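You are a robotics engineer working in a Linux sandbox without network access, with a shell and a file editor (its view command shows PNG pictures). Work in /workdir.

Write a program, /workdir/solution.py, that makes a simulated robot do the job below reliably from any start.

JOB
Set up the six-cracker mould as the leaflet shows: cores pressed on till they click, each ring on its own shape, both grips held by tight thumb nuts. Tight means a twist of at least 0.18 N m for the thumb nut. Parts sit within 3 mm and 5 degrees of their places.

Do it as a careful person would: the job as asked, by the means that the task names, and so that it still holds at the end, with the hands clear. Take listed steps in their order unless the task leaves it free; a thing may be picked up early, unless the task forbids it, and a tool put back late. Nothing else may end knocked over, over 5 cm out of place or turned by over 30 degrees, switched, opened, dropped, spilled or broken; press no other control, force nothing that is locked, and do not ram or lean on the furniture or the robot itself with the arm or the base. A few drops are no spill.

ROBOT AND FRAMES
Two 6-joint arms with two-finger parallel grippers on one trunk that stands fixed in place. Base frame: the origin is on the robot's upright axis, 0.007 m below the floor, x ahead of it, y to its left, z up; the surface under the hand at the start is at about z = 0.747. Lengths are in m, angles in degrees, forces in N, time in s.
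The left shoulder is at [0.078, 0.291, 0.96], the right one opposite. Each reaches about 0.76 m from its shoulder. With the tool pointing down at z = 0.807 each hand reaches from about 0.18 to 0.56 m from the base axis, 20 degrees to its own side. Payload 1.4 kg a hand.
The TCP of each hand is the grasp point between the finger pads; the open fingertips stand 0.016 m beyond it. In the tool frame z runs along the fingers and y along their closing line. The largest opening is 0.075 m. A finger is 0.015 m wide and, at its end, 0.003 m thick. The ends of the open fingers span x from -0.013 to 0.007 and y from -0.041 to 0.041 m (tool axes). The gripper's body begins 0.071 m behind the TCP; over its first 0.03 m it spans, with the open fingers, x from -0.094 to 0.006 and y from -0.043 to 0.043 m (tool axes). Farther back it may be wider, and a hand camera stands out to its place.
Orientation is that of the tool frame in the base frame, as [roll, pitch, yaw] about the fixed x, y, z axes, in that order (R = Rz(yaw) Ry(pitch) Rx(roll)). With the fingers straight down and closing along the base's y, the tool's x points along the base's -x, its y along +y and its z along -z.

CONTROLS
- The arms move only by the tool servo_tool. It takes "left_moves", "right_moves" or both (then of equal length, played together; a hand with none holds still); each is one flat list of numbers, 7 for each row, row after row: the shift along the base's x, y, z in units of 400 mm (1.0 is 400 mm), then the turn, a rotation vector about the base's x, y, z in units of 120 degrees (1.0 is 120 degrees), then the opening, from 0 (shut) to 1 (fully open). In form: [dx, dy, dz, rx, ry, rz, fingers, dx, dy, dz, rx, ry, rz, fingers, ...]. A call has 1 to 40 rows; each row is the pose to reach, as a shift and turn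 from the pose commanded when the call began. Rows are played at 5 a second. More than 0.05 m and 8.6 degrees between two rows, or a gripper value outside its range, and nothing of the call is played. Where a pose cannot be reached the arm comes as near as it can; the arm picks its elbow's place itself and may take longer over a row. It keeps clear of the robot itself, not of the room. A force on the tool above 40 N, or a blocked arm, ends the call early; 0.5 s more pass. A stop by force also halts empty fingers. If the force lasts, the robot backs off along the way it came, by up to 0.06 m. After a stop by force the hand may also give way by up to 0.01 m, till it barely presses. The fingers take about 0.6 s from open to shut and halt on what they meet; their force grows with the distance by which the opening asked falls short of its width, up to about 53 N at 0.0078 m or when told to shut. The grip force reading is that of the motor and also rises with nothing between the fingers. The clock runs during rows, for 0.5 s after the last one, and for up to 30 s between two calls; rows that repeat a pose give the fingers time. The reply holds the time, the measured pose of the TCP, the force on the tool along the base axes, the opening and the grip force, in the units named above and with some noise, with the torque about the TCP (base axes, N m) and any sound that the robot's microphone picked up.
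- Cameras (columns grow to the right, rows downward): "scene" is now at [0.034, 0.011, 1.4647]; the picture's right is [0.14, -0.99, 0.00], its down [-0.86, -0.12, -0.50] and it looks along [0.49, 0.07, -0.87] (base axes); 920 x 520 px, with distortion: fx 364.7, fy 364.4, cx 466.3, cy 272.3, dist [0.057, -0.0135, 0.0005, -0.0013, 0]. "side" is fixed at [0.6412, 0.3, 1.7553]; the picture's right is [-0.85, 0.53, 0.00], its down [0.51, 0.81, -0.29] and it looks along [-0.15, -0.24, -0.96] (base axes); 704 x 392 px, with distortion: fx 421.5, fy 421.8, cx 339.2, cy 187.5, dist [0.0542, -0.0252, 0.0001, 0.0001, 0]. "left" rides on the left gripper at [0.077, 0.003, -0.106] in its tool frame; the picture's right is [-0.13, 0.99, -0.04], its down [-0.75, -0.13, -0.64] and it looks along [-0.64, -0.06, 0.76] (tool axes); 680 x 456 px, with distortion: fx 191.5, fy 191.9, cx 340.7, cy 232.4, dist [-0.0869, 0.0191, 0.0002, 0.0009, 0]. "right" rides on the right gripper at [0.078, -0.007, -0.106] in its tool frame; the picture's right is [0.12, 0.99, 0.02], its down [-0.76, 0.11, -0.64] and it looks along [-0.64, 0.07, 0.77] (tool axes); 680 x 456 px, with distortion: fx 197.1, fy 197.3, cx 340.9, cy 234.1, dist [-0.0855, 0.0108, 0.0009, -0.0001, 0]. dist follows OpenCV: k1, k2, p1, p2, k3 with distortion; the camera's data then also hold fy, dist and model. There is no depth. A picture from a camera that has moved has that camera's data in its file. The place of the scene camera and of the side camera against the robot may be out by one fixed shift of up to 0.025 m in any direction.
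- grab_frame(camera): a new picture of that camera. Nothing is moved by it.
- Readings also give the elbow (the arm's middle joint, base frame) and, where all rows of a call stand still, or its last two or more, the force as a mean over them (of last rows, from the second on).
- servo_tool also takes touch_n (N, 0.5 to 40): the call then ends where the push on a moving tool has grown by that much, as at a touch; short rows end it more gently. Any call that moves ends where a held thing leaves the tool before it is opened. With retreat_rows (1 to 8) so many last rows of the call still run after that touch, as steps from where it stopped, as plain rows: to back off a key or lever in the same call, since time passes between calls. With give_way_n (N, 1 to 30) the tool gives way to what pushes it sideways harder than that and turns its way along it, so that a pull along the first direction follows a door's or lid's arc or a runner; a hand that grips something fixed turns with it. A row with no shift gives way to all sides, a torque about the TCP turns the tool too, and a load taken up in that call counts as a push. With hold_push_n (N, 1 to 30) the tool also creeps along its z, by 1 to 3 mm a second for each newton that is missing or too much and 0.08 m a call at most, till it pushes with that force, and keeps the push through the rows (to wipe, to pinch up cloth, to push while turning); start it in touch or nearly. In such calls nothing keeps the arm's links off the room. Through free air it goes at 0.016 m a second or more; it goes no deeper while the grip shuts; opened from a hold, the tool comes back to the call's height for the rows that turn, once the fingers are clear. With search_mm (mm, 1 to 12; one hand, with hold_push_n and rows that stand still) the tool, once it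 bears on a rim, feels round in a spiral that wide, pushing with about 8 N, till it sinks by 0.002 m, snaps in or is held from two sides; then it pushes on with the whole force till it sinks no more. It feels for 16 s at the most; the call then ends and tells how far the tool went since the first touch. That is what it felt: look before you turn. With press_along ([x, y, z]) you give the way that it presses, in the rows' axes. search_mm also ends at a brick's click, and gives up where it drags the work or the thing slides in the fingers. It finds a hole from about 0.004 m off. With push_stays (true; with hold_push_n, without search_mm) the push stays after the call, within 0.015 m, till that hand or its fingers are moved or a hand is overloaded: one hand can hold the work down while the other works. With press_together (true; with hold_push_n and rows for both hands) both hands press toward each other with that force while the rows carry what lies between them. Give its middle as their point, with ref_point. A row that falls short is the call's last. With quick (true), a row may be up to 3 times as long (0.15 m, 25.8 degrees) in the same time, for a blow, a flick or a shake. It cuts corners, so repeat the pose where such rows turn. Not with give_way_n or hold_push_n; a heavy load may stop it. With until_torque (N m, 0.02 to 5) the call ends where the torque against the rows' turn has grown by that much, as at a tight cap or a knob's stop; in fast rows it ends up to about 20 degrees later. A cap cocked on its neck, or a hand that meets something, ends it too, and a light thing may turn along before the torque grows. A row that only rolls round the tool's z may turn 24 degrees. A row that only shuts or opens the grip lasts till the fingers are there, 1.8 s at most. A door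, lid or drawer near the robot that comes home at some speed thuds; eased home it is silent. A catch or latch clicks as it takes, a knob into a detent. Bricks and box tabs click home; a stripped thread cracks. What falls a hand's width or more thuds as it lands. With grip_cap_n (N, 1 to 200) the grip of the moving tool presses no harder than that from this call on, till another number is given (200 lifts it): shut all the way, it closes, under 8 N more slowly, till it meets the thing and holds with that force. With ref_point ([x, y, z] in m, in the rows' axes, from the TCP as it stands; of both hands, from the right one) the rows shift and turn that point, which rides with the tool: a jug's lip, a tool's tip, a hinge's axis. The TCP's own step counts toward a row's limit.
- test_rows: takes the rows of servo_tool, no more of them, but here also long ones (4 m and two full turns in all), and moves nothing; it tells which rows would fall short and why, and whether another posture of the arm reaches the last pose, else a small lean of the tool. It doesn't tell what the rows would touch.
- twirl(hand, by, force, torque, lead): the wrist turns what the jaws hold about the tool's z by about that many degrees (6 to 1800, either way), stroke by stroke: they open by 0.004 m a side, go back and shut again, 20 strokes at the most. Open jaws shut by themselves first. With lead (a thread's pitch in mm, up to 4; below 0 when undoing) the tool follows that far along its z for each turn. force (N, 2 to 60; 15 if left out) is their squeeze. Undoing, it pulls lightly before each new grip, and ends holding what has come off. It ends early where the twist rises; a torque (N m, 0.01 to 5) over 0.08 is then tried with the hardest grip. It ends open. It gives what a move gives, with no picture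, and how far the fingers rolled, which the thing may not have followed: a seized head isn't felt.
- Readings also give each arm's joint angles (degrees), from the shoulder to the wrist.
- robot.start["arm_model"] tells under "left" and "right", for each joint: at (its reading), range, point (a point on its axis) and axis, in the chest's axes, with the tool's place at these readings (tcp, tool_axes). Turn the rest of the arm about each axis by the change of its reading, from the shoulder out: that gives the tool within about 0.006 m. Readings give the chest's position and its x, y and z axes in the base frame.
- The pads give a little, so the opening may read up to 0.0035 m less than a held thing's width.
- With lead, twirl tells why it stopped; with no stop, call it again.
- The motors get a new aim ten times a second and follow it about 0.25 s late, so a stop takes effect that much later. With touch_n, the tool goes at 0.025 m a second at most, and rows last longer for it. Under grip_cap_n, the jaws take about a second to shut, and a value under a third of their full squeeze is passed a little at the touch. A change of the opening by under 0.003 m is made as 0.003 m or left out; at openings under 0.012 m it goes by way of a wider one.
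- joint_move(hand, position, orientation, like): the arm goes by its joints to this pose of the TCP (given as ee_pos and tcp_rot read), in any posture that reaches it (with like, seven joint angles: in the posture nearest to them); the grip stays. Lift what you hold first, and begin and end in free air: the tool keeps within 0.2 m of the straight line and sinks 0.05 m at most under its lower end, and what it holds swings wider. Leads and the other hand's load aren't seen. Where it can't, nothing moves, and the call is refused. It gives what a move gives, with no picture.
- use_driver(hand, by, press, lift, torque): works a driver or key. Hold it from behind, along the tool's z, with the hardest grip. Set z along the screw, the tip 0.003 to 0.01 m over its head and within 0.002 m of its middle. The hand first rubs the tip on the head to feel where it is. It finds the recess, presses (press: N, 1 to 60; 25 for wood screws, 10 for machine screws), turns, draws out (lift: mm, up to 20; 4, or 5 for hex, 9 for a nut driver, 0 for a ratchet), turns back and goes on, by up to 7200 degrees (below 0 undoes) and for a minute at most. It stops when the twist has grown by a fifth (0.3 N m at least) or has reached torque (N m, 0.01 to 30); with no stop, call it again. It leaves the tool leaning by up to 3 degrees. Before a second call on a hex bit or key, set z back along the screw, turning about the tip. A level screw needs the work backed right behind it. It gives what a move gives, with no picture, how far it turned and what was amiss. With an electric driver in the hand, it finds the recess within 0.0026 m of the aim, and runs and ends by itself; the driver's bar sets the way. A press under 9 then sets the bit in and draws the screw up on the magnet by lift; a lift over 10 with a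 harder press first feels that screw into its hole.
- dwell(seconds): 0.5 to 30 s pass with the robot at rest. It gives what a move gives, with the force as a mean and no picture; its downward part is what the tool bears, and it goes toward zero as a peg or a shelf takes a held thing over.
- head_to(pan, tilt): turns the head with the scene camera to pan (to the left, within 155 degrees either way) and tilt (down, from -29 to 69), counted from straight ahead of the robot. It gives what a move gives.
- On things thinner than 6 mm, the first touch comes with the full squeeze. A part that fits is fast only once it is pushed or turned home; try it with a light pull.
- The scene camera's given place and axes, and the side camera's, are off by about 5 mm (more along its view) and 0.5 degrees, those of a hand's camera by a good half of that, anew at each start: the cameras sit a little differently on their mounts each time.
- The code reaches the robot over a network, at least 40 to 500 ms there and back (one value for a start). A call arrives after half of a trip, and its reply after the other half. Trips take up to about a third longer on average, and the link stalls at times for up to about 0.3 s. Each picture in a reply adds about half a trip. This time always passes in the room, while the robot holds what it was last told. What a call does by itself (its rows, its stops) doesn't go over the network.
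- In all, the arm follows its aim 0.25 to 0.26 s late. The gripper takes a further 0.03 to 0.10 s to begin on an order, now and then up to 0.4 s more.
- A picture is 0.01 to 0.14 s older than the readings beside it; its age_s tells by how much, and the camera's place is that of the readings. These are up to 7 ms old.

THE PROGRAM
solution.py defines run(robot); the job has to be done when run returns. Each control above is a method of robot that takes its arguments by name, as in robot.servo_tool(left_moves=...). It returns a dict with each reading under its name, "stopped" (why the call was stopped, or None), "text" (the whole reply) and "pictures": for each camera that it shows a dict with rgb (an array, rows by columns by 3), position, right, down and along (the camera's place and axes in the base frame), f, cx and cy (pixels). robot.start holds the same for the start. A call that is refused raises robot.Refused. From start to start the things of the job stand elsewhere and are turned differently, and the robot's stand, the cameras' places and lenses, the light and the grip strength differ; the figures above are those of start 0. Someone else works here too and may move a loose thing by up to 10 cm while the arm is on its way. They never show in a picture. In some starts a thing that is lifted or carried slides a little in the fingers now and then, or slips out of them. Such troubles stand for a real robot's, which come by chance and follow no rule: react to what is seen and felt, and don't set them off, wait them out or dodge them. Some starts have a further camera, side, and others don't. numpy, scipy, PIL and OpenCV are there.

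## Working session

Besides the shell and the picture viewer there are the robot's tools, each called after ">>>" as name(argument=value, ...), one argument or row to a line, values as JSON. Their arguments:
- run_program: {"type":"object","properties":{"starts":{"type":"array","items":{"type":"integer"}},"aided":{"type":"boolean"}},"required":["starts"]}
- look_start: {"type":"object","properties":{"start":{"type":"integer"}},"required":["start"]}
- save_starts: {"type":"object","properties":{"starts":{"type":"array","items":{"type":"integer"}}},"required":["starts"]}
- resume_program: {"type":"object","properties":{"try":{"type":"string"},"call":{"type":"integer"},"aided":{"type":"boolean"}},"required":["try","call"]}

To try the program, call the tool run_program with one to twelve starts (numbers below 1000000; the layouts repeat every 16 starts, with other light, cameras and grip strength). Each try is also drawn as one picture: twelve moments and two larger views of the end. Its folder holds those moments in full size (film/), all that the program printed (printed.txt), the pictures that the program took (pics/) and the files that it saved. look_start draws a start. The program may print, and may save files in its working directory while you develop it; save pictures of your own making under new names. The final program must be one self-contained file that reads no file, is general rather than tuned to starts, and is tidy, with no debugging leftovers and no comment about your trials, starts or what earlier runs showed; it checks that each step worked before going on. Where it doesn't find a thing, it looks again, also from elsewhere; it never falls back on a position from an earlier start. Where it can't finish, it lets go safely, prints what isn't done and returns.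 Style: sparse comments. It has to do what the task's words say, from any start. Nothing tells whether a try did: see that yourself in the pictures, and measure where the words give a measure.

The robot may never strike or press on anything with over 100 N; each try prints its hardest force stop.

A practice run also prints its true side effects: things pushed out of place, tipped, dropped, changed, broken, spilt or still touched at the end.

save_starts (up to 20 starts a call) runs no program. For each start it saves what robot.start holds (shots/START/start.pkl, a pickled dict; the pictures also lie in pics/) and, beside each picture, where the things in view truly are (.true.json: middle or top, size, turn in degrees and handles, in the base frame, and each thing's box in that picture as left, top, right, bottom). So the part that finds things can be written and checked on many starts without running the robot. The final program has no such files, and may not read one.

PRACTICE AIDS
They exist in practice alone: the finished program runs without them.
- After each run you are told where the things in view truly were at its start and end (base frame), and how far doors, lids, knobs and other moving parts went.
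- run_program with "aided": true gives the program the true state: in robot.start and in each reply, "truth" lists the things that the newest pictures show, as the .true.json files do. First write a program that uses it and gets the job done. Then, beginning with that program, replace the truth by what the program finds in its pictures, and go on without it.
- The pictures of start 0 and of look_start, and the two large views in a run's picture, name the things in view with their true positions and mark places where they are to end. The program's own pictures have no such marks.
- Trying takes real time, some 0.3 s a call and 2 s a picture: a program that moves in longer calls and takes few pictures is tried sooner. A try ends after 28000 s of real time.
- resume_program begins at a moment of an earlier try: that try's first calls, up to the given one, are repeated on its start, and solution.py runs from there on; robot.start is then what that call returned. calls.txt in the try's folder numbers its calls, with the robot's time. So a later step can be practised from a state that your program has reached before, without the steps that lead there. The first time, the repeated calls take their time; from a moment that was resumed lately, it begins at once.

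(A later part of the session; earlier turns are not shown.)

```bash
cd /workdir; cat dev/src/f_bench.py
```

```text
# ---------------------------------------------------------------- what lies where

MAP_CELL, MAP_SIZE = 0.0015, 700


class Bench:
    """The plate, the board under it and the loose parts, as last seen."""

    def __init__(self, plate, k):
        self.plate, self.k, self.parts, self.phantoms = plate, k, [], []
        self.board, self.board_half = plate @ pose(k * np.array([-0.1, 0, PLATE_FOOT])), k * np.array([0.185, 0.275])
        self.home, self.strip, self.steps, self.search_afield = self.board, 0.0, leaflet_steps(k), False
        self.corner, self.clutter = self.board[:3, 3] - MAP_CELL * MAP_SIZE / 2, None

    @property
    def seats(self):
        return [seat for step in self.steps for seat in step]

    @property
    def loose(self):
        return [part for part in self.parts if part.seat is None]

    @property
    def table(self):
        return self.board[2, 3] - self.k * BOARD_THICKNESS

    @property
    def drawn(self):
        return -(inv(self.home) @ self.board)[0, 3]

    def move_board(self, T):
        for part in self.loose:
            if norm((T - self.board)[:3, 3]) > 0.006 and self.inset(part.middle) > 0:
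                part.T, part.verified = T @ inv(self.board) @ part.T, False
        self.board = T

    def move_plate(self, T):
        """Over more than a nudge, the board goes along with the plate."""
        before, self.plate = self.plate, pose([*T[:2, 3], self.plate[2, 3]], rot_z(yaw_of(T)))
        if norm((self.plate - before)[:3, 3]) > 0.015:
            self.move_board(self.plate @ inv(before) @ self.board)
        for seat in self.seats:
            if seat.part:
                seat.part.T = self.plate @ seat.place

    def inset(self, X):
        """How far inside the board's edge these points are."""
        return (self.board_half - abs(apply(inv(self.board), X)[..., :2])).min(-1)

    def over_plate(self, X, margin=0.0):
        return (abs(apply(inv(self.plate), X)[..., :2]) < self.k * np.array([0.085, 0.16]) + margin).all(-1)

    def on_brink(self, part):
        """Whether a part lies on the strip of table before the board, at the board's near edge, or may roll there."""
        return apply(inv(self.board), part.middle)[0] + self.board_half[0] < (0.045 if part.lying else 0.008)

    def on_top(self, point):
        """Whether a point is over the board or the table, and not over the plate or the floor."""
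        return not self.over_plate(point) and (self.inset(point) > -0.005 or apply(inv(self.home), point)[0] > -self.board_half[0] - self.strip)

    def level(self, X):
        return np.where(self.inset(X) < 0, self.table, self.board[2, 3])

    def board_corners(self, margin=0.0):
        return apply(self.board, [(*(self.board_half + margin) * s, 0) for s in ((1, 1), (-1, 1), (-1, -1), (1, -1))])

    def solids(self, but=None):
        return [(plate_shape(self.k), self.plate)] + [(p.shape, p.T) for p in self.parts if p is not but]

    def landmarks(self):
        """What shows where the plate is: its bare pads, and the rings and grips that sit on it."""
        rings, grips = self.steps[1:3]
        shape = [pad for pad, seat in zip(pad_tops(self.k), rings) if not seat.done]
        return shape + [seat.part.body.filled(seat.place[:3, 3]) for seat in rings + grips if seat.done]

    def fit_plate(self, view, sigma, reaches, start=None):
        others = [(p.shape, p.T) for p in self.parts if not (p.seat and p.seat.done) or p.seat.small]
        fit = Fit([view], self.landmarks(), self.plate if start is None else start, sigma, others, reaches)
        snap(view, [(self.landmarks(), fit.T)], f'plate {fit.count} {fit.found:.2f}')  # dev
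        return fit

    def track_plate(self, view):
        """Finds the plate again near where it was."""
        poses = [self.plate @ pose(R=rot_z(a)) for a in rad(np.arange(-12, 13, 2))]
        start = search([view], self.landmarks(), poses, 0.04)[0][1]
        fit = self.fit_plate(view, [0.01, 0.01, 1e-5, 1e-5, 1e-5, 0.05], (3, 2, 2), start)
        if fit.merit < 0.25:
            fit = find_plate(view, self.plate[2, 3], self.k, 0.15)
        if not fit:
            raise Trouble("the plate is not to be seen")
        note('plate', mm(difference(fit.T, self.plate)), round(fit.merit, 2))  # dev
        self.move_plate(fit.T)

    def learn_colours(self, views):
        """Sets a camera's white by the grey plate, and its other colours by the things found so far."""
        def pixels(X):
            return np.vstack([v.sample(v.rgb, v.project(X))[v.sees(v.project(X))] for v in views])

        def field(xs, ys, z):
            return pixels(apply(self.plate, self.k * np.array(list(itertools.product(xs, ys, [z])))))

        def hue(rgb):
            return np.median(chroma(rgb, palette.white), 0)

        palette = views[0].palette
        grey = field(np.linspace(-0.07, 0.07, 9), (-0.12, -0.039, 0.039, 0.12), PLATE_TOP)
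        palette.white = np.median((grey + 1) / (grey.mean(1, keepdims=True) + 1), 0).astype(np.float32)
        wood = chroma(field(np.linspace(-0.26, -0.095, 35), np.linspace(-0.22, 0.22, 70), PLATE_FOOT), palette.white)
        board = np.median(wood, 0)
        wood = wood[wood[:, 1] > 0.5 * board[1]]
        grip = np.median(wood[wood[:, 0] > np.percentile(wood[:, 0], 92)], 0)
        around = field(np.linspace(-0.35, 0.2, 40), np.linspace(-0.35, 0.35, 40), PLATE_FOOT)
        table = hue(around[chroma(around, palette.white).sum(1) < -0.35])
        palette.colours.update(board=np.array([0.85 * board, 1.15 * board]), table=np.array([0.8 * table, 1.3 * table]),
                               yellow=np.array(COLOURS["yellow"]), brown=np.maximum(grip, board + [0.15, -0.15]) + [(0, 0), (0.25, 0.05)])
        for colour in ("brown", *SIDES):
            rgb = [np.zeros((0, 3))]
            for view, part in itertools.product(views, [p for p in self.parts if p.body.colour == colour]):
                X, out, _ = outline(view, part.shape, part.T, self.solids(part))
                X = X - 0.004 * out / norm(out, axis=1, keepdims=True)
                at = view.project(apply(part.T, X if part.body.wall else np.vstack([X, X / 2])))
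                rgb.append(view.sample(view.rgb, at)[view.sees(at)])
            rgb = np.vstack(rgb)
            if len(rgb) > 30:
                purity = chroma(rgb, palette.white) @ (np.mean(COLOURS[colour], 0) - np.mean(COLOURS["board"], 0))
                rgb = rgb[purity > np.percentile(purity, 30 if colour in SIDES else 10)]
                shades = [hue(third) for third in np.array_split(rgb[np.argsort(rgb.sum(1))], 3)]
                pads = [field((x - 0.012, x + 0.012), (y - 0.012, y + 0.012), 0) for c, x, y in PAD_PLACES if c == colour]
                palette.colours[colour] = np.array(shades + [hue(np.vstack(pads))] if pads else [1.2 * shades[0]] + shades)
        brass = board + (0.0, 0.6) * (palette.colours["yellow"][-2] - board) - (0.04, 0)
        palette.colours["yellow"] = np.vstack([palette.colours["yellow"], brass])
        palette.update()
        for view in views:
            view.repaint()

    def find_board(self, view):
        """Finds where the table shows behind the plate, before it, and to both sides alike."""
        bounds = []
        for axis, signs, start, span in ((0, [1], 0.05, (-0.24, 0.24)), (0, [-1], 0.18, (-0.24, 0.24)), (1, [1, -1], 0.2, (-0.22, 0.06))):
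            steps = np.arange(start, start + 0.22, 0.002)
            grid = np.full((len(steps), 80, 3), self.k * PLATE_FOOT)
            grid[..., axis], grid[..., 1 - axis] = steps[:, None] * np.resize(signs, 80), np.linspace(*span, 80)
            at = view.project(apply(self.plate, grid))
            table = (view.sample(view.likeness("table"), at) * view.sees(at)).sum(1) / (view.sees(at).sum(1) + 1)
            bounds.append(steps[table > 0.5 * table.max()][[0, -1]])
        (far, _), (near, edge), (side, _) = bounds
        self.board, self.board_half = self.plate @ pose([(far - near) / 2, 0, self.k * PLATE_FOOT]), np.array([(far + near) / 2, side])
        self.fit_board(view, 0.03, 0.0003)
        self.home, self.strip = self.board, edge - near + 0.005

    def fit_board(self, view, size_sigma=1e-5, side_sigma=0.003):
        """Fits the board's rectangle to where it borders on the table."""
        view.maps["wood"] = 1 - view.likeness("table")
        T, half = self.board, self.board_half
        for reach in (9, 6, 3, 2):
            shape = [Prism("wood", 4, 2 * half[0], -self.k * BOARD_THICKNESS, 0, length=2 * half[1])]
            X, at, across = find_edges(view, outline(view, shape, T, self.solids()), T, reach)

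            def misses(d):
                moved = apply(T @ pose([*d[:2], 0], rot_z(d[2])), X * [*(1 + d[3:] / half), 1])
                return np.r_[((view.project(moved) - at) * across).sum(1), d[:3] / [0.03, side_sigma, 0.03], d[3:] / size_sigma]

            d = least_squares(misses, np.zeros(5), loss="soft_l1", f_scale=0.3, x_scale="jac").x
            T, half = T @ pose([*d[:2], 0], rot_z(d[2])), half + d[3:]
        self.move_board(T)
        self.board_half = half

    def resting(self, view, part, pixel, R):
        """The pose of a part that rests, turned by R, with its middle at this pixel."""
        height = part.half_height if abs(R[2, 2]) > 0.5 else part.half_width
        beyond = -self.inset(view.on_level(pixel, self.board[2, 3] + height)[0]) / part.half_width
        drop = self.k * BOARD_THICKNESS * np.interp(beyond + 0.8 * (part.kind == "core" and beyond > 0), (0, 0.9, 1.2), (0, 0.5, 1))
        return pose(view.on_level(pixel, self.board[2, 3] + height - drop)[0], R)

    def rest_sigma(self, part, T, views):
        """How freely a part may lie: flat, unless it is on the plate or may be astride the board's edge."""
        inset = self.inset(T[:3, 3])
        astride = -0.045 < inset < 0.018 if part.kind in SIDES else inset < 0.005 and self.inset(apply(T, part.body.points)).max() > -0.003
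        astride |= self.over_plate(T[:3, 3])
        height, tilt = (0.0025 if len(views) > 1 else 0.0004) + 0.0012 * astride, 0.2 if astride else 0.003
        return [0.01, 0.01, height, tilt, tilt, 0.5]

    def match(self, views, part, pixel, radius):
        """The best fit of a part near this pixel of the first view."""
        others, height_known = self.solids(part), part.verified and (part.inspected or self.over_plate(part.middle))
        poses = [pose(part.middle, R) if height_known else self.resting(views[0], part, pixel, R) for R in part.attitudes()]
        found = search(views, part.shape, poses, radius, others)
        fits = []
        for lying in (False, True):
            for score, T in [f for f in found if (abs(f[1][2, 2]) < 0.5) == lying][:1]:
                if score > 0.2:
                    reaches = (4, 3, 2) if views[0].pixel_size(T[:3, 3]) < 0.0015 else (2, 2)
                    fits.append(Fit(views, part.shape, T, self.rest_sigma(part, T, views), others, reaches))
        return max(fits, key=lambda f: f.merit, default=None)

    def align(self, view, point):
        """Shifts the parts round a point together to where this camera sees them, then fits each."""
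        near = [part for part in self.loose if part.T is not None and norm(part.middle - point) < part.body.radius + 0.085]
        shifts = disc(0.012, 0.0015)
        scores = -5 * norm(shifts, axis=1)
        for part in near:
            scores += contrast(view, outline(view, part.shape, part.T, self.solids(part), 4), part.T, shifts, 2.5)[0]
        note('  align', len(near), mm(shifts[scores.argmax()]))  # dev
        for part in near:
            part.T = shifted(part.T, shifts[scores.argmax()])
        for part in near:
            if part.inspected:
                fit = Fit([view], part.shape, part.T, [0.002, 0.002, 1e-4, 1e-3, 1e-3, 0.1], self.solids(part), (3, 2))
                part.T = fit.T if fit.merit > 0.55 else part.T

    def unhidden(self, view, shape, T):
        return len(outline(view, shape, T, self.solids())[0]) / len(outline(view, shape, T)[0])

    def detect(self, view, kind, margin):
        """Fits of this kind of part to all that the known things leave unexplained, the best first."""
        part, fits = Part(kind, self.k, None), []
        free = view.cover(self.board_corners(margin), 0) & (view.blind == 0) & (view.likeness(part.body.colour) > (0.7 if kind == "core" else 0.5))
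        for shape, T in self.solids():
            free &= ~view.cover(apply(T, shape[0].points), 1)
        for grain in (6, 3, 3, 3):
            known = len(fits)
            solid = free.astype(np.uint8)
            if kind == "nut":  # its top may gleam white
                solid = cv2.morphologyEx(solid, cv2.MORPH_CLOSE, np.ones((7, 7), np.uint8))
            if not part.body.wall:
                solid = cv2.morphologyEx(solid, cv2.MORPH_OPEN, np.ones((grain, grain), np.uint8))
            for left, top, width, height, area in cv2.connectedComponentsWithStats(solid)[2][1:]:
                pixel = (left + (width - 1) / 2, top + (height - 1) / 2)
                size = view.pixel_size(view.on_level(pixel, self.board[2, 3])[0])
                if area * size ** 2 < 0.2 * part.body.radius * part.half_width:
                    continue
                fit = self.match([view], part, pixel, min(abs(size * max(width, height) / 2 - part.body.radius) + 0.008, 0.07))
                apart = fit and all(norm(fit.T[:3, 3] - other.T[:3, 3]) > 1.6 * part.half_width for other in fits + self.parts)
                if apart and fit.merit > 0.3 and self.on_top(fit.T[:3, 3]) and self.unhidden(view, part.shape, fit.T) > 0.5:
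                    fits.append(fit)
                    free &= ~view.mask(apply(fit.T, part.body.points), 1)
                else:
                    free[top:top + height, left:left + width] &= width * height > 2500
            if len(fits) == known and grain == 3:
                break
        return sorted(fits, key=lambda f: -f.merit)

    def missing(self, kind):
        return COUNTS[kind] - sum(part.kind == kind for part in self.parts)

    def add_missing(self, view, margin, least=0.3):
        for kind in COUNTS:
            for fit in self.detect(view, kind, margin) if self.missing(kind) else []:
                part = Part(kind, self.k, fit.T, sum(norm(fit.T[:3, 3] - place) < 0.015 for place in self.phantoms))
                stray = kind == "core" and self.inset(part.middle) < -0.01 and not (self.on_brink(part) or self.search_afield)
                if fit.merit > (0.6 if part.failures or stray else least) and self.missing(kind):
                    self.parts.append(part)
                    self.parts[-1].merit = fit.merit  # dev

    def dismiss(self, part):
        self.parts.remove(part)
        self.phantoms.append(part.middle)

    def weed(self, view):
        """Dismisses what the head took for a part, if it does not show in this picture from near by."""
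        for part in self.loose:
            if not part.verified and norm(part.middle - view.eye) < 0.3 and view.sees(view.project(part.points)).all():
                fit = self.match([view], part, view.project(part.middle), 0.015)
                if not fit or fit.merit < 0.3:
                    note('  weeded', part, mm(part.middle), fit and fit.merit)  # dev
                    self.dismiss(part)

    def survey(self, view):
        """Finds the loose parts anew. What a hand has seen from near by stands unless this picture tells otherwise."""
        before = [part for part in self.loose if view.sees(view.project(part.points)).mean() > 0.5]
        self.parts = [part for part in self.parts if part not in before]
        self.add_missing(view, 0.05)
        if self.search_afield:
            self.add_missing(view, 0.16, 0.45)
        found = self.loose
        for old, new in sorted(itertools.product(before, found), key=lambda pair: norm(pair[0].middle - pair[1].middle)):
            if old in before and new in found and old.kind == new.kind and norm(old.middle - new.middle) < 0.013:
                before.remove(old)
                found.remove(new)
                self.parts[self.parts.index(new)] = old
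                old.inspected &= not old.lying
                if not old.verified or not old.inspected:
                    old.T = new.T
        for old in sorted(before, key=lambda p: -min([1] + [norm(p.middle - new.middle) for new in found if new.kind == p.kind])):
            old.inspected = not old.small
            if self.missing(old.kind):
                self.parts.append(old)

    def map_clutter(self, view):
        """What is not bare table counts as low where it lies beside the board, and as tall where it is large and behind it."""
        X = np.dstack([np.moveaxis(np.indices((MAP_SIZE, MAP_SIZE)), 0, -1) * MAP_CELL + self.corner[:2],
                       np.full((MAP_SIZE, MAP_SIZE), self.table)])
        known = view.cover(self.board_corners(0.004), 1)
        for shape, T in self.solids():
            known |= view.mask(apply(T, shape[0].points), 3)
        taken = (view.sample(np.maximum(view.likeness("table"), known), view.project(X)) < 0.5).astype(np.uint8)
        depth = apply(inv(self.board), X)[..., 0] / self.board_half[0]
        remote = self.inset(X) < -0.035
        for part in self.loose:
            remote &= norm((X - part.middle)[..., :2], axis=-1) > part.body.radius + np.where(depth > 1, 0.065, 0.025)
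        low = (cv2.morphologyEx(taken, cv2.MORPH_OPEN, np.ones((5, 5))) > 0) & (depth > -1)
        tall = (cv2.morphologyEx(taken, cv2.MORPH_OPEN, np.ones((25, 25))) > 0) & (depth > 0.7)
        trunk = (abs(X) < TRUNK_CORNER).all(-1)
        self.clutter = self.table + np.select([tall, trunk, low, remote & (depth > -1)], [0.3, 0.09, 0.045, 0.025])

    def relief(self, but=None):
        """The height of the highest thing over each cell of the map."""
        bodies = [self.board_corners()] + [part.points for part in self.parts if part is not but]
        bodies += [apply(self.plate, prism.points) for prism in plate_shape(self.k) + plate_fittings(self.k)]
        heights = np.zeros((MAP_SIZE, MAP_SIZE))
        for X in sorted(bodies, key=lambda X: X[:, 2].max()):
            hull = cv2.convexHull(((X - self.corner)[:, 1::-1] / MAP_CELL).round().astype(np.int32))
            cv2.fillConvexPoly(heights, hull, round(X[:, 2].max(), 3))
        return np.maximum(heights, self.clutter)
```

```bash
cd /workdir; cat dev/src/h_cell.py dev/src/j_job.py
```

```text
# ---------------------------------------------------------------- looking and getting about

# Reach, bearing off the plate, height, azimuth, lean and roll of the views in which a hand gets to know its errors.
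CALIBRATION_VIEWS = [
    (0.50, 0, 0.15, 0, 35, 0), (0.58, 0, 0.12, 0, 45, 0), (0.50, 18, 0.11, -50, 30, 20), (0.44, 12, 0.10, -30, 15, 0),
    (0.38, 25, 0.10, -45, 5, 0), (0.36, 0, 0.17, 0, 35, 0), (0.42, -12, 0.10, 30, 15, 0), (0.50, -14, 0.11, 45, 30, -20),
    (0.53, 0, 0.09, 0, 20, 25), (0.44, 0, 0.08, 0, 0, 0), (0.38, -10, 0.08, 75, -5, 0), (0.52, 5, 0.08, -10, 15, -25)]
WORK_HEIGHT = 0.775
CUBE = np.array(list(itertools.product((-1, 1), repeat=3)))


class Cell:
    """The robot at the bench: what it sees and how it gets about."""

    def __init__(self, robot):
        self.robot, self.arms = robot, [Arm(robot, "left"), Arm(robot, "right")]
        self.palette, self.head_error = Palette(), np.eye(4)
        self.bench, self.hands, self.centre = None, [], np.array([0.6, 0, WORK_HEIGHT])
        self.setbacks, self.whim = 0, np.random.default_rng(0)

    def route(self, arm, goal):
        """Swings to these joint angles, lifted at the shoulder as little as clears everything."""
        ways = [np.array([arm.q, goal]) - [0, lift, 0, 0, 0, 0] for lift in rad([0, 2, 4, 7, 10, 14, 19, 25])]
        blocked = [0]
        if self.bench and arm in self.hands:
            room, points = Room(self.bench, arm.held), hand_points(arm, max(arm.gap, arm.opening))
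            if arm.held:
                load = apply(arm.hold, np.vstack([arm.held.bulk * [share, share, 1] for share in (0.2, 0.6, 1)]))
                points = np.vstack([points, np.pad(load, ((0, 0), (0, 2)))])
            qs = np.array([np.linspace(*way, 30) for way in ways])
            clearance = room.clearance(arm.footing @ forward(arm.side, qs + arm.joint_error(goal, 0)), points + [0, 0, 0, 0.018, 0.012])
            blocked = (clearance < 0).sum(1) + (body_clearance(arm.side, qs, max(arm.gap, arm.opening)) < 0.004).sum(1)
        way = ways[np.argmin(blocked)]
        arm.swing(*(way if way is not ways[0] else []), goal)

    def park(self, arm):
        outward = np.clip(rad(30) - arm.side * arm.bearing(self.centre), 0, rad(50))
        q = np.r_[-outward, rad([-15, 90, 65, 0, 0])]
        if abs(arm.q - q).max() > rad(4):
            self.route(arm, q)

    def approach(self, arm, T, height=0.0, lift=0.0, alone=True):
        """Brings the hand to some height over a pose, and higher still by a lift at the shoulder."""
        for other in self.arms:
            if alone and other is not arm:
                self.park(other)
        self.route(arm, arm.above(arm.solve(T), height) - [0, lift, 0, 0, 0, 0])

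    def overview(self):
        for arm in self.arms:
            self.park(arm)
        picture = self.robot.grab_frame(camera="scene")["pictures"]["scene"]
        view = View(picture, self.head_error @ camera_pose(picture), self.palette)
        view.hide(TRUNK_CORNER * CUBE[1::2], 2)
        for arm in self.arms:
            tool, _, joints = chain(arm.side, arm.q)
            joints = [arm.root - 0.03 * UP, *joints[1:5], apply(tool, PALM.mean(0))]
            for ends in zip(joints, joints[1:]):
                view.hide(np.vstack([end + 0.042 * CUBE for end in ends]), 2)
        return view

    def face_plate(self):
        for pan in (None, 0, 35, -35):
            if pan is not None:
                self.robot.head_to(pan=pan, tilt=50)
            view = self.overview()
            fit = find_plate(view, WORK_HEIGHT, 1, 0.15)
            if fit:
                self.centre = view.on_level(view.project(fit.T[:3, 3]), WORK_HEIGHT)[0]
                self.robot.head_to(pan=float(deg(angle_of(self.centre))), tilt=55)
                return
        raise Trouble("the plate is not to be seen")

    def tour(self, arm):
        """Pictures of the plate from many postures."""
        shots = []
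        for reach, off, height, azimuth, lean, roll in CALIBRATION_VIEWS:
            bearing = arm.bearing(self.centre) - arm.side * rad(off)
            place = (arm.root + min(reach, arm.distance(self.centre) - 0.02) * heading(bearing)) * [1, 1, 0]
            T = hand_pose(place + (WORK_HEIGHT + height) * UP, bearing - arm.side * rad(azimuth), rad(lean), arm.side * rad(roll))
            if arm.spare(T, FULL_GAP) > rad(1):
                self.approach(arm, T)
                shots.append(arm.shoot())
        return shots

    def get_bearings(self):
        """Calibrates the arms and the cameras on the plate and finds the parts."""
        self.face_plate()
        self.hands = [arm for arm in self.arms if arm.distance(self.centre) < 0.8]
        shots, sightings, tips, plate = {arm: self.tour(arm) for arm in self.hands}, [], {}, None
        for arm in self.hands:
            views = [arm.view(*shot) for shot in shots[arm]]
            pixels = find_finger_tips(views, arm.gap)
            if pixels is not None:
                tips[arm] = (views[0], arm.gap, pixels)
            for shot, view in zip(shots[arm], views):
                fit = find_plate(view, WORK_HEIGHT, 1, 1)
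                if fit:
                    sightings.append(Sighting(arm, shot, view, Fit([view], pad_tops(1), fit.T, [1] * 6, reaches=(2, 2))))
                    plate = fit.T
            note('calibration', arm.name, len(views), sum(s.arm is arm for s in sightings), arm in tips)  # dev
            if sum(s.arm is arm for s in sightings) < 5:
                raise Trouble(f"the {arm.name} hand does not find the plate")
        bench = Bench(*calibrate(sightings, tips, plate))
        view = self.overview()
        fit = find_plate(view, bench.plate[2, 3], bench.k, 0.15)
        if not fit:
            raise Trouble("the plate is not to be seen")
        level = pose(fit.T[:3, 3], rot_z(yaw_of(fit.T)))
        error = bench.plate @ inv(Fit([view], pad_tops(bench.k), level, [0.03] * 3 + [1e-4, 1e-4, 0.1], reaches=(2, 2)).T)
        self.head_error, view.T = error @ self.head_error, error @ view.T
        for _ in range(2):
            bench.learn_colours([view])
            bench.find_board(view)
            bench.parts = []
            bench.survey(view)
        for arm in self.hands:
            bench.learn_colours([arm.view(*shot) for shot in shots[arm]])
        bench.map_clutter(view)
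        self.bench = bench

    def survey(self):
        view = self.overview()
        self.bench.track_plate(view)
        self.bench.fit_board(view)
        self.bench.survey(view)
        snap(view, [(p.shape, p.T) for p in self.bench.loose], 'survey', 200)  # dev
        audit(self)  # dev

    def look_at(self, arm, point, side=None, height=0.055):
        """A picture of a point from near by: low down, and from along the line of this azimuth if one is given."""
        beyond, lean, azimuth = mesh((0, 0.025, 0.05), LEANS[::2], AZIMUTHS)
        poses = hand_pose(point + height * UP + beyond[:, None] * heading(azimuth), azimuth, lean)
        costs = Room(self.bench).rate(arm, poses, FULL_GAP)[0] + 3 * (arm.spare(poses, FULL_GAP) < rad(5)) + 20 * beyond
        costs += lean_cost(lean - rad(15)) - 0.3 * np.cos(azimuth - arm.bearing(point)) + 0.5 * self.setbacks * self.whim.random(costs.shape)
        if side is not None:
            costs += 6 * np.sin(azimuth - side) ** 2
        if costs.min() == np.inf:
            raise Trouble("a place cannot be looked at")
        arm.opening = FULL_GAP
        self.approach(arm, poses[costs.argmin()])
        return arm.look()

    def nearest_hand(self, point):
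        return min(self.hands, key=lambda arm: abs(arm.distance(point) - 0.4))

    def sweep(self):
        """The hands look over the board for what the head does not find."""
        bench = self.bench
        for y, x in itertools.product((0.7, 0, -0.7), (-0.7, 0.3)):
            if any(bench.missing(kind) for kind in COUNTS):
                point = apply(bench.board, [*bench.board_half * (x, y), 0])
                arm = self.nearest_hand(point)
                point += (np.clip(arm.distance(point), 0.24, 0.58) - arm.distance(point)) * heading(arm.bearing(point))
                view = self.look_at(arm, point, height=0.14)
                bench.weed(view)
                bench.add_missing(view, 0.1, 0.55)
                snap(view, [(p.shape, p.T) for p in bench.loose], 'sweep', 220)  # dev
        bench.search_afield |= any(bench.missing(kind) for kind in COUNTS)

    def sight(self, part, views, radius):
        """Fits a loose part to a hand's pictures of it; tells whether it shows in them."""
        fit = self.bench.match(views, part, views[0].project(part.middle), radius)
        for view in views: snap(view, [(part.shape, fit.T if fit else part.T)], f'{part.kind} {fit.merit if fit else 0:.2f}')  # dev
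        if fit: note('  locate', part.kind, mm(fit.T[:3, 3] - part.middle), 'tilt %.0f merit %.2f' % (deg(tilt_of(fit.T)), fit.merit))  # dev
        if not fit or fit.merit < (0.2 if part.kind in SIDES else 0.26):
            return False
        part.T, part.verified = fit.T, True
        return True

    def locate(self, part, views, radius):
        if not self.sight(part, views, radius):
            self.bench.dismiss(part)
            raise Trouble(f"a {part} is not where it was seen")

    def inspect(self, part):
        """Tells from two sides whether a core or a nut stands or lies, and which end is which."""
        arm = self.nearest_hand(part.middle)
        views = [self.look_at(arm, part.middle, angle_of(part.T[:, 2]) + np.pi / 2 if part.lying else arm.bearing(part.middle) + np.pi / 4)]
        self.bench.align(views[0], part.middle)
        views.append(self.look_at(arm, part.middle, azimuth_of(arm.tool) + np.pi / 2))
        self.locate(part, views, 0.008)
        if part.lying and max(squareness(view, part) for view in views) < 0.65:
            views = [self.look_at(arm, part.middle, angle_of(part.T[:, 2]), 0.04), *views]
            self.locate(part, views, 0.003)
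        if is_reversed(max(views, key=lambda view: squareness(view, part)), part):
            part.T = part.T @ pose(2 * part.body.centre, rot_x(np.pi))
        part.inspected = True


# ---------------------------------------------------------------- the job

EASY_REACH, LONGEST_DRAW = {"core": 0.595, "nut": 0.56, **dict.fromkeys(SIDES, 0.63)}, 0.135
MOST_SETBACKS, MOST_ROUNDS = 8, 40


class Job(Worker):
    """Decides what to do next."""

    busy = None

    def wanted_draw(self):
        """How far the board has to be drawn up to bring the seats and the rings within easy reach."""
        bench = self.bench
        places = [(seat.kind, apply(bench.plate, seat.place[:3, 3])) for seat in bench.seats if seat.small]
        places += [(part.kind, part.middle) for part in bench.loose if part.kind in SIDES]
        for draw in np.arange(0, LONGEST_DRAW, 0.005):
            if all(min(arm.distance(X - draw * bench.plate[:3, 0]) for arm in self.hands) < EASY_REACH[kind] for kind, X in places):
                return draw
        return LONGEST_DRAW

    def deliver(self, part, seats, shunned=None):
        """Brings a part into one of the seats by as many moves as that needs; with no seats, just out of the way."""
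        self.busy = part
        for _ in range(5):
            if not part.inspected:
                self.inspect(part)
            planner = Planner(self.bench, self.hands, part, shunned)
            move = planner.to_seat(seats) if part.upright and not self.bench.over_plate(part.middle) else NO_MOVE
            if move.cost > 3:
                detour = planner.to_spot(seats)
                move = cheapest([move, detour._replace(cost=detour.cost + 1.5)])
            note('MOVE', self.robot.n, part.kind, mm(part.middle), 'tilt %.0f' % deg(tilt_of(part.T)), 'cost %.1f' % move.cost, move.cost < np.inf and (move.arm.name, int(round(deg(move.lean))), int(deg(azimuth_of(move.pick))), str(move.seat), mm(move.place[:3, 3]).tolist(), int(deg(azimuth_of(move.place))), int(180 - deg(tilt_of(move.place)))))  # dev
            if move.cost == np.inf:
                return False
            self.take(move)
            if move.seat:
                self.put_in(move)
                return True
            self.set_down(move.arm, move.place)
            if not seats:
                return True
        raise Trouble(f"a {part} does not get to its place")

    def make_room(self, part):
        """Moves one of a part's neighbours away from it; tells whether there was one that could be moved."""
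        others = sorted((other for other in self.bench.loose if other is not part), key=lambda other: other.distance(part.middle))
        return any(self.deliver(other, [], part) for other in others if other.distance(part.middle) < part.half_width + 0.04)

    def beyond_reach(self, part):
        return part.kind in SIDES and all(arm.distance(part.middle) > 0.6 and arm.spare(grasps(part, part.T, LEANS)).max() < rad(3)
                                          for arm in self.hands)

    def draw_board(self, draw):
        """Secures a part that might fall off the table or stay behind out of reach; once there is none, draws the board up."""
        bench = self.bench
        ahead = [part for part in bench.loose if bench.on_brink(part) and bench.inset(part.middle) < 0]
        parts = [part for part in bench.loose if part in ahead or bench.on_brink(part) and part.failures < 3]
        parts.sort(key=lambda p: (p.failures, bench.inset(p.middle)))
        if any(self.deliver(part, []) for part in parts) or any(map(self.make_room, parts)):
            return
        if ahead:
            raise Trouble(f"a {ahead[0]} lies in the board's way")
        astride = [part for part in bench.loose if -part.half_width < bench.inset(part.middle) < 0.003 and part.failures < 3]
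        if not any(self.rake(part) for part in astride if self.beyond_reach(part)):
            self.slide_board(bench.drawn - draw)

    def free(self, part):
        """Does something about a part that cannot be taken as it lies; tells whether there was anything to do."""
        arm, self.busy = self.nearest_hand(part.middle), part
        if self.beyond_reach(part):
            return self.rake(part)
        if part.verified:
            return self.make_room(part)
        self.locate(part, [self.look_at(arm, part.middle, height=0.08)], 0.025)
        return True

    def advance(self, step):
        """Does one thing towards a step of the leaflet."""
        bench = self.bench
        for seat in step:
            if seat.part and not seat.finished:
                self.busy = seat.part
                return self.tighten(seat) if seat.kind == "nut" else self.press_again(seat)
        seats = [seat for seat in step if not seat.part]
        parts = [part for part in bench.loose if any(seat.kind == part.kind for seat in seats)]
        parts.sort(key=lambda p: (p.failures - 3 * bench.over_plate(p.middle), not bench.on_brink(p), p.lying,
                                  self.nearest_hand(p.middle).distance(p.middle)))
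        if any(self.deliver(part, [seat for seat in seats if seat.kind == part.kind]) for part in parts) or any(map(self.free, parts)):
            return None
        bench.phantoms = []
        self.sweep()
        raise Trouble(f"no part for the {seats[0]} can be had")

    def attempt(self, action, *arguments):
        """Tries an action and tells whether it worked; after a failure the hands are brought clear."""
        self.busy = None
        try:
            action(*arguments)
        except (Trouble, self.robot.Refused) as trouble:
            note('TROUBLE', self.robot.n, trouble, [f.name for f in _tb.extract_tb(trouble.__traceback__)][1:])  # dev
            self.setbacks += 1
            if self.busy:
                self.busy.failures += 1
            if self.setbacks > MOST_SETBACKS:
                raise
            print(f"Trying again: {trouble}")
            self.attempt(self.recover)
            return False
        return True

    def insist(self, action):
        while not self.attempt(action):
            continue
        self.setbacks = 0

    def work(self, until, action, argument):
        """Looks the bench over and does one more thing, until the goal is met."""
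        for _ in range(MOST_ROUNDS):
            if until():
                return
            self.attempt(self.survey)
            save(self, ' '.join(str(int(sum(s.done for s in st))) for st in self.bench.steps))  # dev
            if self.attempt(action, argument):
                self.setbacks = 0
        raise Trouble("the work makes no headway")

    def put_back(self):
        self.survey()
        if self.bench.drawn > 0.025:
            self.slide_board(self.bench.drawn - 0.005)
            self.survey()
        note('drawn at end', mm(self.bench.drawn))  # dev
        if self.bench.drawn > 0.035:
            raise Trouble("the board is not back in its place")

    def prepare(self):
        self.insist(self.get_bearings)
        self.attempt(self.sweep)

    def assemble(self):
        bench, draw = self.bench, self.wanted_draw()
        note('k %.3f draw %.3f' % (bench.k, draw), 'board', mm(bench.board_half), 'strip', mm(bench.strip))  # dev
        if bench.drawn > 0.02: draw = 0  # dev
        if len(self.hands) > 1:
            self.work(lambda: bench.drawn > draw - 0.028, self.draw_board, draw)
        for step in bench.steps:
            if bench.steps.index(step) < self.skip: continue  # dev
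            self.work(lambda: all(seat.finished for seat in step), self.advance, step)
        self.insist(self.put_back)

    def withdraw(self):
        for action in (self.recover, self.overview):
            with contextlib.suppress(Trouble, self.robot.Refused):
                action()


def run(robot):
    job = Job(robot)
    try:
        job.prepare()
        job.assemble()
    except (Trouble, robot.Refused) as trouble:
        print(f"Stopping: {trouble}")
        job.withdraw()
    undone = [str(seat) for seat in (job.bench.seats if job.bench else sum(leaflet_steps(1), [])) if not seat.done]
    print("Not done: " + ", ".join(undone) if undone else "The mould is set up.")
```

```bash
cd /workdir; cat dev/src/g_plan.py
```

```text
# ---------------------------------------------------------------- choosing grasps and places

LEANS = rad(np.arange(0, 51, 5))
AZIMUTHS = rad(np.arange(0, 360, 15))
PLAY = np.array([0.010, 0.0065, 0.004])
Move = namedtuple("Move", "cost arm part lean pick place seat by_ends", defaults=[None] * 7)
NO_MOVE = Move(np.inf)


def cheapest(moves):
    return min(moves, key=lambda move: move.cost, default=NO_MOVE)


def hand_points(arm, opening):
    """Points on the hand, each with the room it needs below and beside it."""
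    rows = []
    for back in (0, 0.004, 0.008, 0.013, 0.019, 0.027, 0.037, 0.047, 0.057, 0.064, 0.069, 0.071, 0.082):
        rear, outer = -np.interp(back, (0, 0.057, 0.066, 0.071), (0.004, 0.057, 0.073, 0.095)), opening / 2 + 0.003 + 0.26 * back
        for x, y in ((0.007, opening / 2), (rear, opening / 2), (0.007, outer), (rear / 2, outer), (rear, outer)):
            rows += [(x, side * y, 0.015 - back, 0.05 * back, 0.07 * back) for side in (-1, 1)]
    rows += [(x, y, -0.071, 0.005, 0.008) for x in (-0.094, -0.07, 0.006) for y in np.linspace(-0.043, 0.043, 5)]
    rows += [(x, y, -0.1, 0.005, 0.008) for x in (-0.094, 0.006) for y in (-0.043, 0, 0.043)]
    for lens in (arm.mount[:3, 3], (0.075, 0, -0.114)):
        rows += [(*lens, 0.015, 0.011), (*lens, 0.008, 0.018)]
    return np.array(rows + [(*-TOOL, 0.055, 0.045)])


def tip_drop(lean):
    """How far the finger tips reach below the pinch."""
    return 0.007 * np.cos(lean) + 0.006 * abs(np.sin(lean))


class Room:
    """For any point over the bench, how far it is sideways from the nearest thing that reaches its height.

    One part may be left out. Where a hand sees that part sunk into the board, it sees all round it as much lower."""

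    def __init__(self, bench, but=None):
        heights = bench.relief(but)
        self.corner, self.levels = bench.corner, np.unique(heights[::2, ::2])
        cells = (cv2.distanceTransform((heights <= z).astype(np.uint8), cv2.DIST_L2, 5) for z in (0, *self.levels))
        self.fields = np.array([cv2.convertScaleAbs(np.minimum(distances, 85), alpha=3) for distances in cells])
        if but:
            self.levels -= np.clip(bench.level(but.middle) + 0.0005 - but.points[:, 2].min(), 0, 0.004)

    def free(self, X, below=0.0):
        i, j = np.moveaxis(np.clip((X - self.corner)[..., :2] / MAP_CELL + 0.5, 0, MAP_SIZE - 1).astype(int), -1, 0)
        return (self.fields[np.searchsorted(self.levels, X[..., 2] - below), i, j] / 3 - 0.5) * MAP_CELL

    def clearance(self, T, points):
        return (self.free(apply(T, points[:, :3]), points[:, 3]) - points[:, 4]).min(-1)

    def rate(self, arm, T, width):
        """The cost of each hand pose round something of this width, infinite where it won't do, and the opening to use."""
        openings = np.clip(width + 2 * PLAY, 0, FULL_GAP)
        costs, reached = np.full(T.shape[:-2] + PLAY.shape, np.inf), arm.spare(T) > rad(1.5)
        for i, opening in enumerate(openings):
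            room, spare = np.minimum(self.clearance(T[reached], hand_points(arm, opening)), PLAY[i]), arm.spare(T[reached], opening)
            cost = 3 * (1 - room / PLAY[0]) ** 4 + 5 * np.maximum(1 - room / 0.003, 0) + 2 * np.maximum(1 - spare / rad(14), 0) ** 2
            costs[..., i][reached] = np.where((room > 0) & (spare > rad(1.5)), cost, np.inf)
        return costs.min(-1), openings[costs.argmin(-1)]


def lean_cost(lean):
    return ((lean - rad(20)) / rad(30)) ** 2


def vagueness(arm, part, lean, T):
    """A hand that leans far sees poorly what it holds, and a stretched arm comes to rest far off its aim."""
    return 1.5 * max((lean - rad(29 if part.kind == "nut" else 35)) / rad(7), 0) ** 2 + 4 * max(1 - arm.spare(T) / rad(8), 0)


def grasps(part, T, leans, by_ends=False):
    """Hand poses, by lean and azimuth, that take a part at pose T. A lying one is first taken towards its lower end."""
    leans, along = np.reshape(leans, (-1, 1)), angle_of(T[:, 2])
    if abs(T[2, 2]) >= 0.5:
        level = T if T[2, 2] > 0 else T @ pose(R=rot_x(np.pi))
        short = part.overhang + 0.003 * (part.kind in SIDES) * (leans[..., None] > rad(47))
        return level @ hand_pose(part.pinch - short * heading(part.azimuths), part.azimuths, leans)
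    point = T[:3, 3] + np.maximum(tip_drop(leans) + 0.0012 - part.half_width, 0)[..., None] * UP
    if by_ends:
        off = np.array([(0, 0, 0.0015), (0, 0.004, 0.0015), (0, -0.004, 0.0015), (0, 0, 0.009)] * 2) @ rot_z(-along)
        return hand_pose(point + off, along + np.repeat([np.pi / 2, -np.pi / 2], 4), leans)
    return hand_pose(point + 0.002 * T[:3, 2], along + np.array([np.pi, 0]), leans)


def round_nut(point, azimuth, lean):
    """Hand poses for turning a nut. It sits well ahead in the pads, for a hard twist rolls it backwards."""
    return hand_pose(point - 0.003 * heading(azimuth), azimuth, lean)


class Planner:
    """The ways to move one part, as things lie now. It is not put down near a part that is to be shunned."""

    def __init__(self, bench, hands, part, shunned=None):
        self.bench, self.hands, self.part, self.shunned, self.room = bench, hands, part, shunned, Room(bench, part)
        xs, ys = (np.arange(margin - half, half - 0.02, 0.016) for half, margin in zip(bench.board_half, (0.06, 0.024)))
        spots = apply(bench.board, list(itertools.product(xs, ys, [0])))
        around = self.space(spots) - part.half_width
        good = (around > 0.011) & (norm((spots - part.middle)[:, :2], axis=1) > 0.02 * (part.failures > 0))
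        self.spots = spots[good]
        self.spot_costs = 2 * np.maximum(1 - around[good] / 0.045, 0) ** 2 + norm(self.spots - part.middle, axis=1)
        self.whim, self.rated = np.random.default_rng(part.failures), {}

    def space(self, X):
        """The free board round these points."""
        space = np.minimum(self.room.free(X + 0.003 * UP), self.bench.inset(X))
        return np.minimum(space, norm(X - self.shunned.middle, axis=-1) - self.shunned.half_width - 0.04) if self.shunned else space

    def rate(self, arm, T, by_ends=False):
        """After failures some chance enters, so that another way gets tried."""
        costs = self.room.rate(arm, T, self.part.width(by_ends))[0]
        return costs + 0.5 * min(self.part.failures, 3) * self.whim.random(costs.shape)

    def best_by_lean(self, arm, T, leans):
        poses = grasps(self.part, T, leans)
        ahead = poses[..., 1, 1] * np.cos(arm.bearing(T[:3, 3])) - poses[..., 0, 1] * np.sin(arm.bearing(T[:3, 3]))
        costs = self.rate(arm, poses) + 0.3 * (1 - ahead)
        return costs.min(1), poses[np.arange(len(poses)), costs.argmin(1)]

    def seatings(self, seats):
        """For each arm and lean, the best way into one of the seats, as yet without a pick."""
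        part = self.part
        for arm in self.hands:
            ways = [(*self.best_by_lean(arm, self.bench.plate @ seat.place, LEANS), seat) for seat in seats]
            for i, lean in enumerate(LEANS):
                move = cheapest(Move(costs[i] + lean_cost(lean) + vagueness(arm, part, lean, places[i]) + norm(places[i, :3, 3] - part.middle),
                                     arm, part, lean, None, places[i], seat) for costs, places, seat in ways)
                if move.cost < np.inf:
                    yield move

    def to_seat(self, seats):
        moves = []
        for move in self.seatings(seats):
            (cost,), (pick,) = self.best_by_lean(move.arm, self.part.T, move.lean)
            moves.append(move._replace(cost=move.cost + cost, pick=pick))
        return cheapest(moves)

    def spot_poses(self, lean, lying):
        height = max(tip_drop(lean) + 0.0012, self.part.half_width) if lying else self.part.half_height + self.part.pinch[2]
        return hand_pose(self.spots[:, None] + height * UP, AZIMUTHS, lean)

    def rate_spots(self, arm, lean, lying, by_ends=False):
        key = (arm, lean, lying, by_ends)
        if key not in self.rated:
            self.rated[key] = self.rate(arm, self.spot_poses(lean, lying), by_ends)
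        return self.rated[key]

    def handiness(self, seats):
        """For each spot and azimuth, the cost of bringing the upright part from there into a seat."""
        seatings = sorted(self.seatings(seats), key=lambda move: move.cost)
        takers = [move for arm in self.hands for move in [m for m in seatings if m.arm is arm][:2]]
        takers = takers or [Move(0, arm, lean=rad(40)) for arm in self.hands]
        costs = np.min([move.cost + self.rate_spots(move.arm, move.lean, False) for move in takers], 0)
        return np.min([np.roll(costs, int(round(a / AZIMUTHS[1])), 1) for a in self.part.azimuths], 0)

    def best_spot(self, arm, lean, lying, later=0, by_ends=False):
        costs = self.rate_spots(arm, lean, lying, by_ends) + later + self.spot_costs[:, None]
        if self.part.kind == "grip":
            axis = self.spots[:, None, None] + np.linspace(-0.055, 0.055, 7)[:, None] * heading(AZIMUTHS)[:, None]
            costs[self.space(axis).min(-1) < 0.024] = np.inf
        return (costs.min(), self.spot_poses(lean, lying).reshape(-1, 4, 4)[costs.argmin()]) if costs.size else (np.inf, None)

    def to_spot(self, seats):
        """A move to a free spot on the board that leaves the part upright, or a step nearer to that."""
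        later = np.minimum(self.handiness(seats), np.inf if seats and self.part.upright else 8)
        if self.part.lying:
            return cheapest(move for arm in self.hands for move in (*self.uprightings(arm, later), *self.turnings(arm, later)))
        moves, swing = [], rad(85 if self.part.kind == "nut" else 70)
        for arm in self.hands:
            leans = LEANS[[0, 2, 4, 6, 8, 9, 10]] if self.part.upright else rad([45, 50])
            for lean, cost, pick in zip(leans, *self.best_by_lean(arm, self.part.T, leans)):
                if cost < np.inf:
                    more, place = self.best_spot(arm, lean, False, later) if self.part.upright else self.best_spot(arm, lean - swing, True)
                    moves.append(Move(cost + more + lean_cost(lean), arm, self.part, lean, pick, place))
        return cheapest(moves)

    def put_aside(self, arm):
        """Where to put down a part that is in the hand, so that it stands if that can be had."""
        axis = arm.hold[:3, 2]
        lean = np.arctan2(-axis[0], -axis[2])
        lying = not rad(-35) < lean < rad(55)
        cost, place = self.best_spot(arm, np.clip(wrap(lean + np.pi / 2, np.pi) if lying else lean, rad(-35), rad(50)), lying)
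        return place if cost < np.inf else None

    def stroke(self, point):
        """The arm, lean and run of azimuths that turn a nut at this point farthest clockwise in one grip."""
        ways = []
        for arm, lean in itertools.product(self.hands, LEANS):
            azimuths = arm.bearing(point) + rad(np.arange(77, -78, -7))
            costs = self.room.rate(arm, round_nut(point, azimuths, lean), self.part.width())[0]
            for limit in (0.15, 0.5, 1.2):
                for first, last in np.nonzero(np.diff(np.r_[False, costs < limit, False]))[0].reshape(-1, 2):
                    worth = np.log(last - first) - limit - abs(lean - rad(15)) + 0.2 * self.part.failures * self.whim.random()
                    ways += [(worth, arm, lean, azimuths[first:last])] * int(last - first > 6)
        if not ways:
            raise Trouble("there is no room to turn a nut")
        return max(ways, key=lambda way: way[0])[1:]

    def rakings(self, grip):
        """Ways to draw a ring nearer with a grip that is held by one end and slopes into it. Their place is the hand's path."""
        ring, source = self.part, Planner(self.bench, self.hands, grip)
        rim = self.bench.level(ring.points).max() + 2 * ring.half_height
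        for arm, lean in itertools.product(self.hands, LEANS[-4:]):
            (cost,), (pick,) = source.best_by_lean(arm, grip.T, lean)
            end = apply(inv(pick), grip.middle + grip.body.offsets[0] * heading(azimuth_of(pick)) - grip.half_height * UP)
            for turn, slope, short in itertools.product((-20, -10, 0, 10, 20), (7, 11, 15), (0, 0.007, 0.014)) if cost < np.inf else []:
                azimuth = arm.bearing(ring.middle) + rad(turn)
                run = -np.arange(0, 0.07, 0.003)[:, None] * heading(azimuth)
                run = run[:max(np.logical_and.accumulate(self.room.free(ring.middle + run, 0.003) > ring.body.radius).sum(), 9)]
                T = hand_pose(np.zeros(3), azimuth, lean - rad(slope))
                path = shifted(T, np.r_[ring.middle[:2], rim - 0.012] - short * heading(azimuth) - apply(T, end) + run)
                yield Move(cost + source.rate(arm, path).max() + 200 * short - slope / 4 - len(run) / 8, arm, grip, lean, pick, path)

    def uprightings(self, arm, later):
        """The hand swings a lying part most of the way up, and it rocks the rest."""
        leans = np.arange(-40, 56, 5)
        picks = grasps(self.part, self.part.T, rad(leans))
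        stand = functools.cache(lambda lean: self.best_spot(arm, rad(lean), False, later))
        for ((i, flipped), cost), rest in itertools.product(np.ndenumerate(self.rate(arm, picks)), (0, 5, 10, 15, 20)):
            lean = leans[i] + (90 - rest) * (1 if flipped else -1)
            if cost < np.inf and -40 <= lean <= 50:
                yield Move(cost + stand(lean)[0] + (rest / 14) ** 2, arm, self.part, rad(leans[i]), picks[i, flipped], stand(lean)[1])

    def turnings(self, arm, later):
        """A lying part, taken by its sides or by its ends, is laid where it can be stood up next."""
        steep = np.min([self.rate_spots(hand, rad(45), True) for hand in self.hands], 0) + later.min(initial=8) + 3
        for by_ends, lean in itertools.product((False, True), rad([-20, 0, 15, 30, 40])):
            picks = grasps(self.part, self.part.T, lean, by_ends)[0]
            for pick, cost in zip(picks, self.rate(arm, picks, by_ends)):
                if cost < np.inf:
                    turn = azimuth_of(pick) - angle_of(-self.part.T[:, 2])
                    more, place = self.best_spot(arm, lean, True, np.roll(steep, round(turn / AZIMUTHS[1]), 1), by_ends)
                    off = norm(apply(pick, PINCH) - self.part.middle)
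                    yield Move(cost + more + lean_cost(lean) / 4 + 150 * off, arm, self.part, lean, pick, place, None, by_ends)
```

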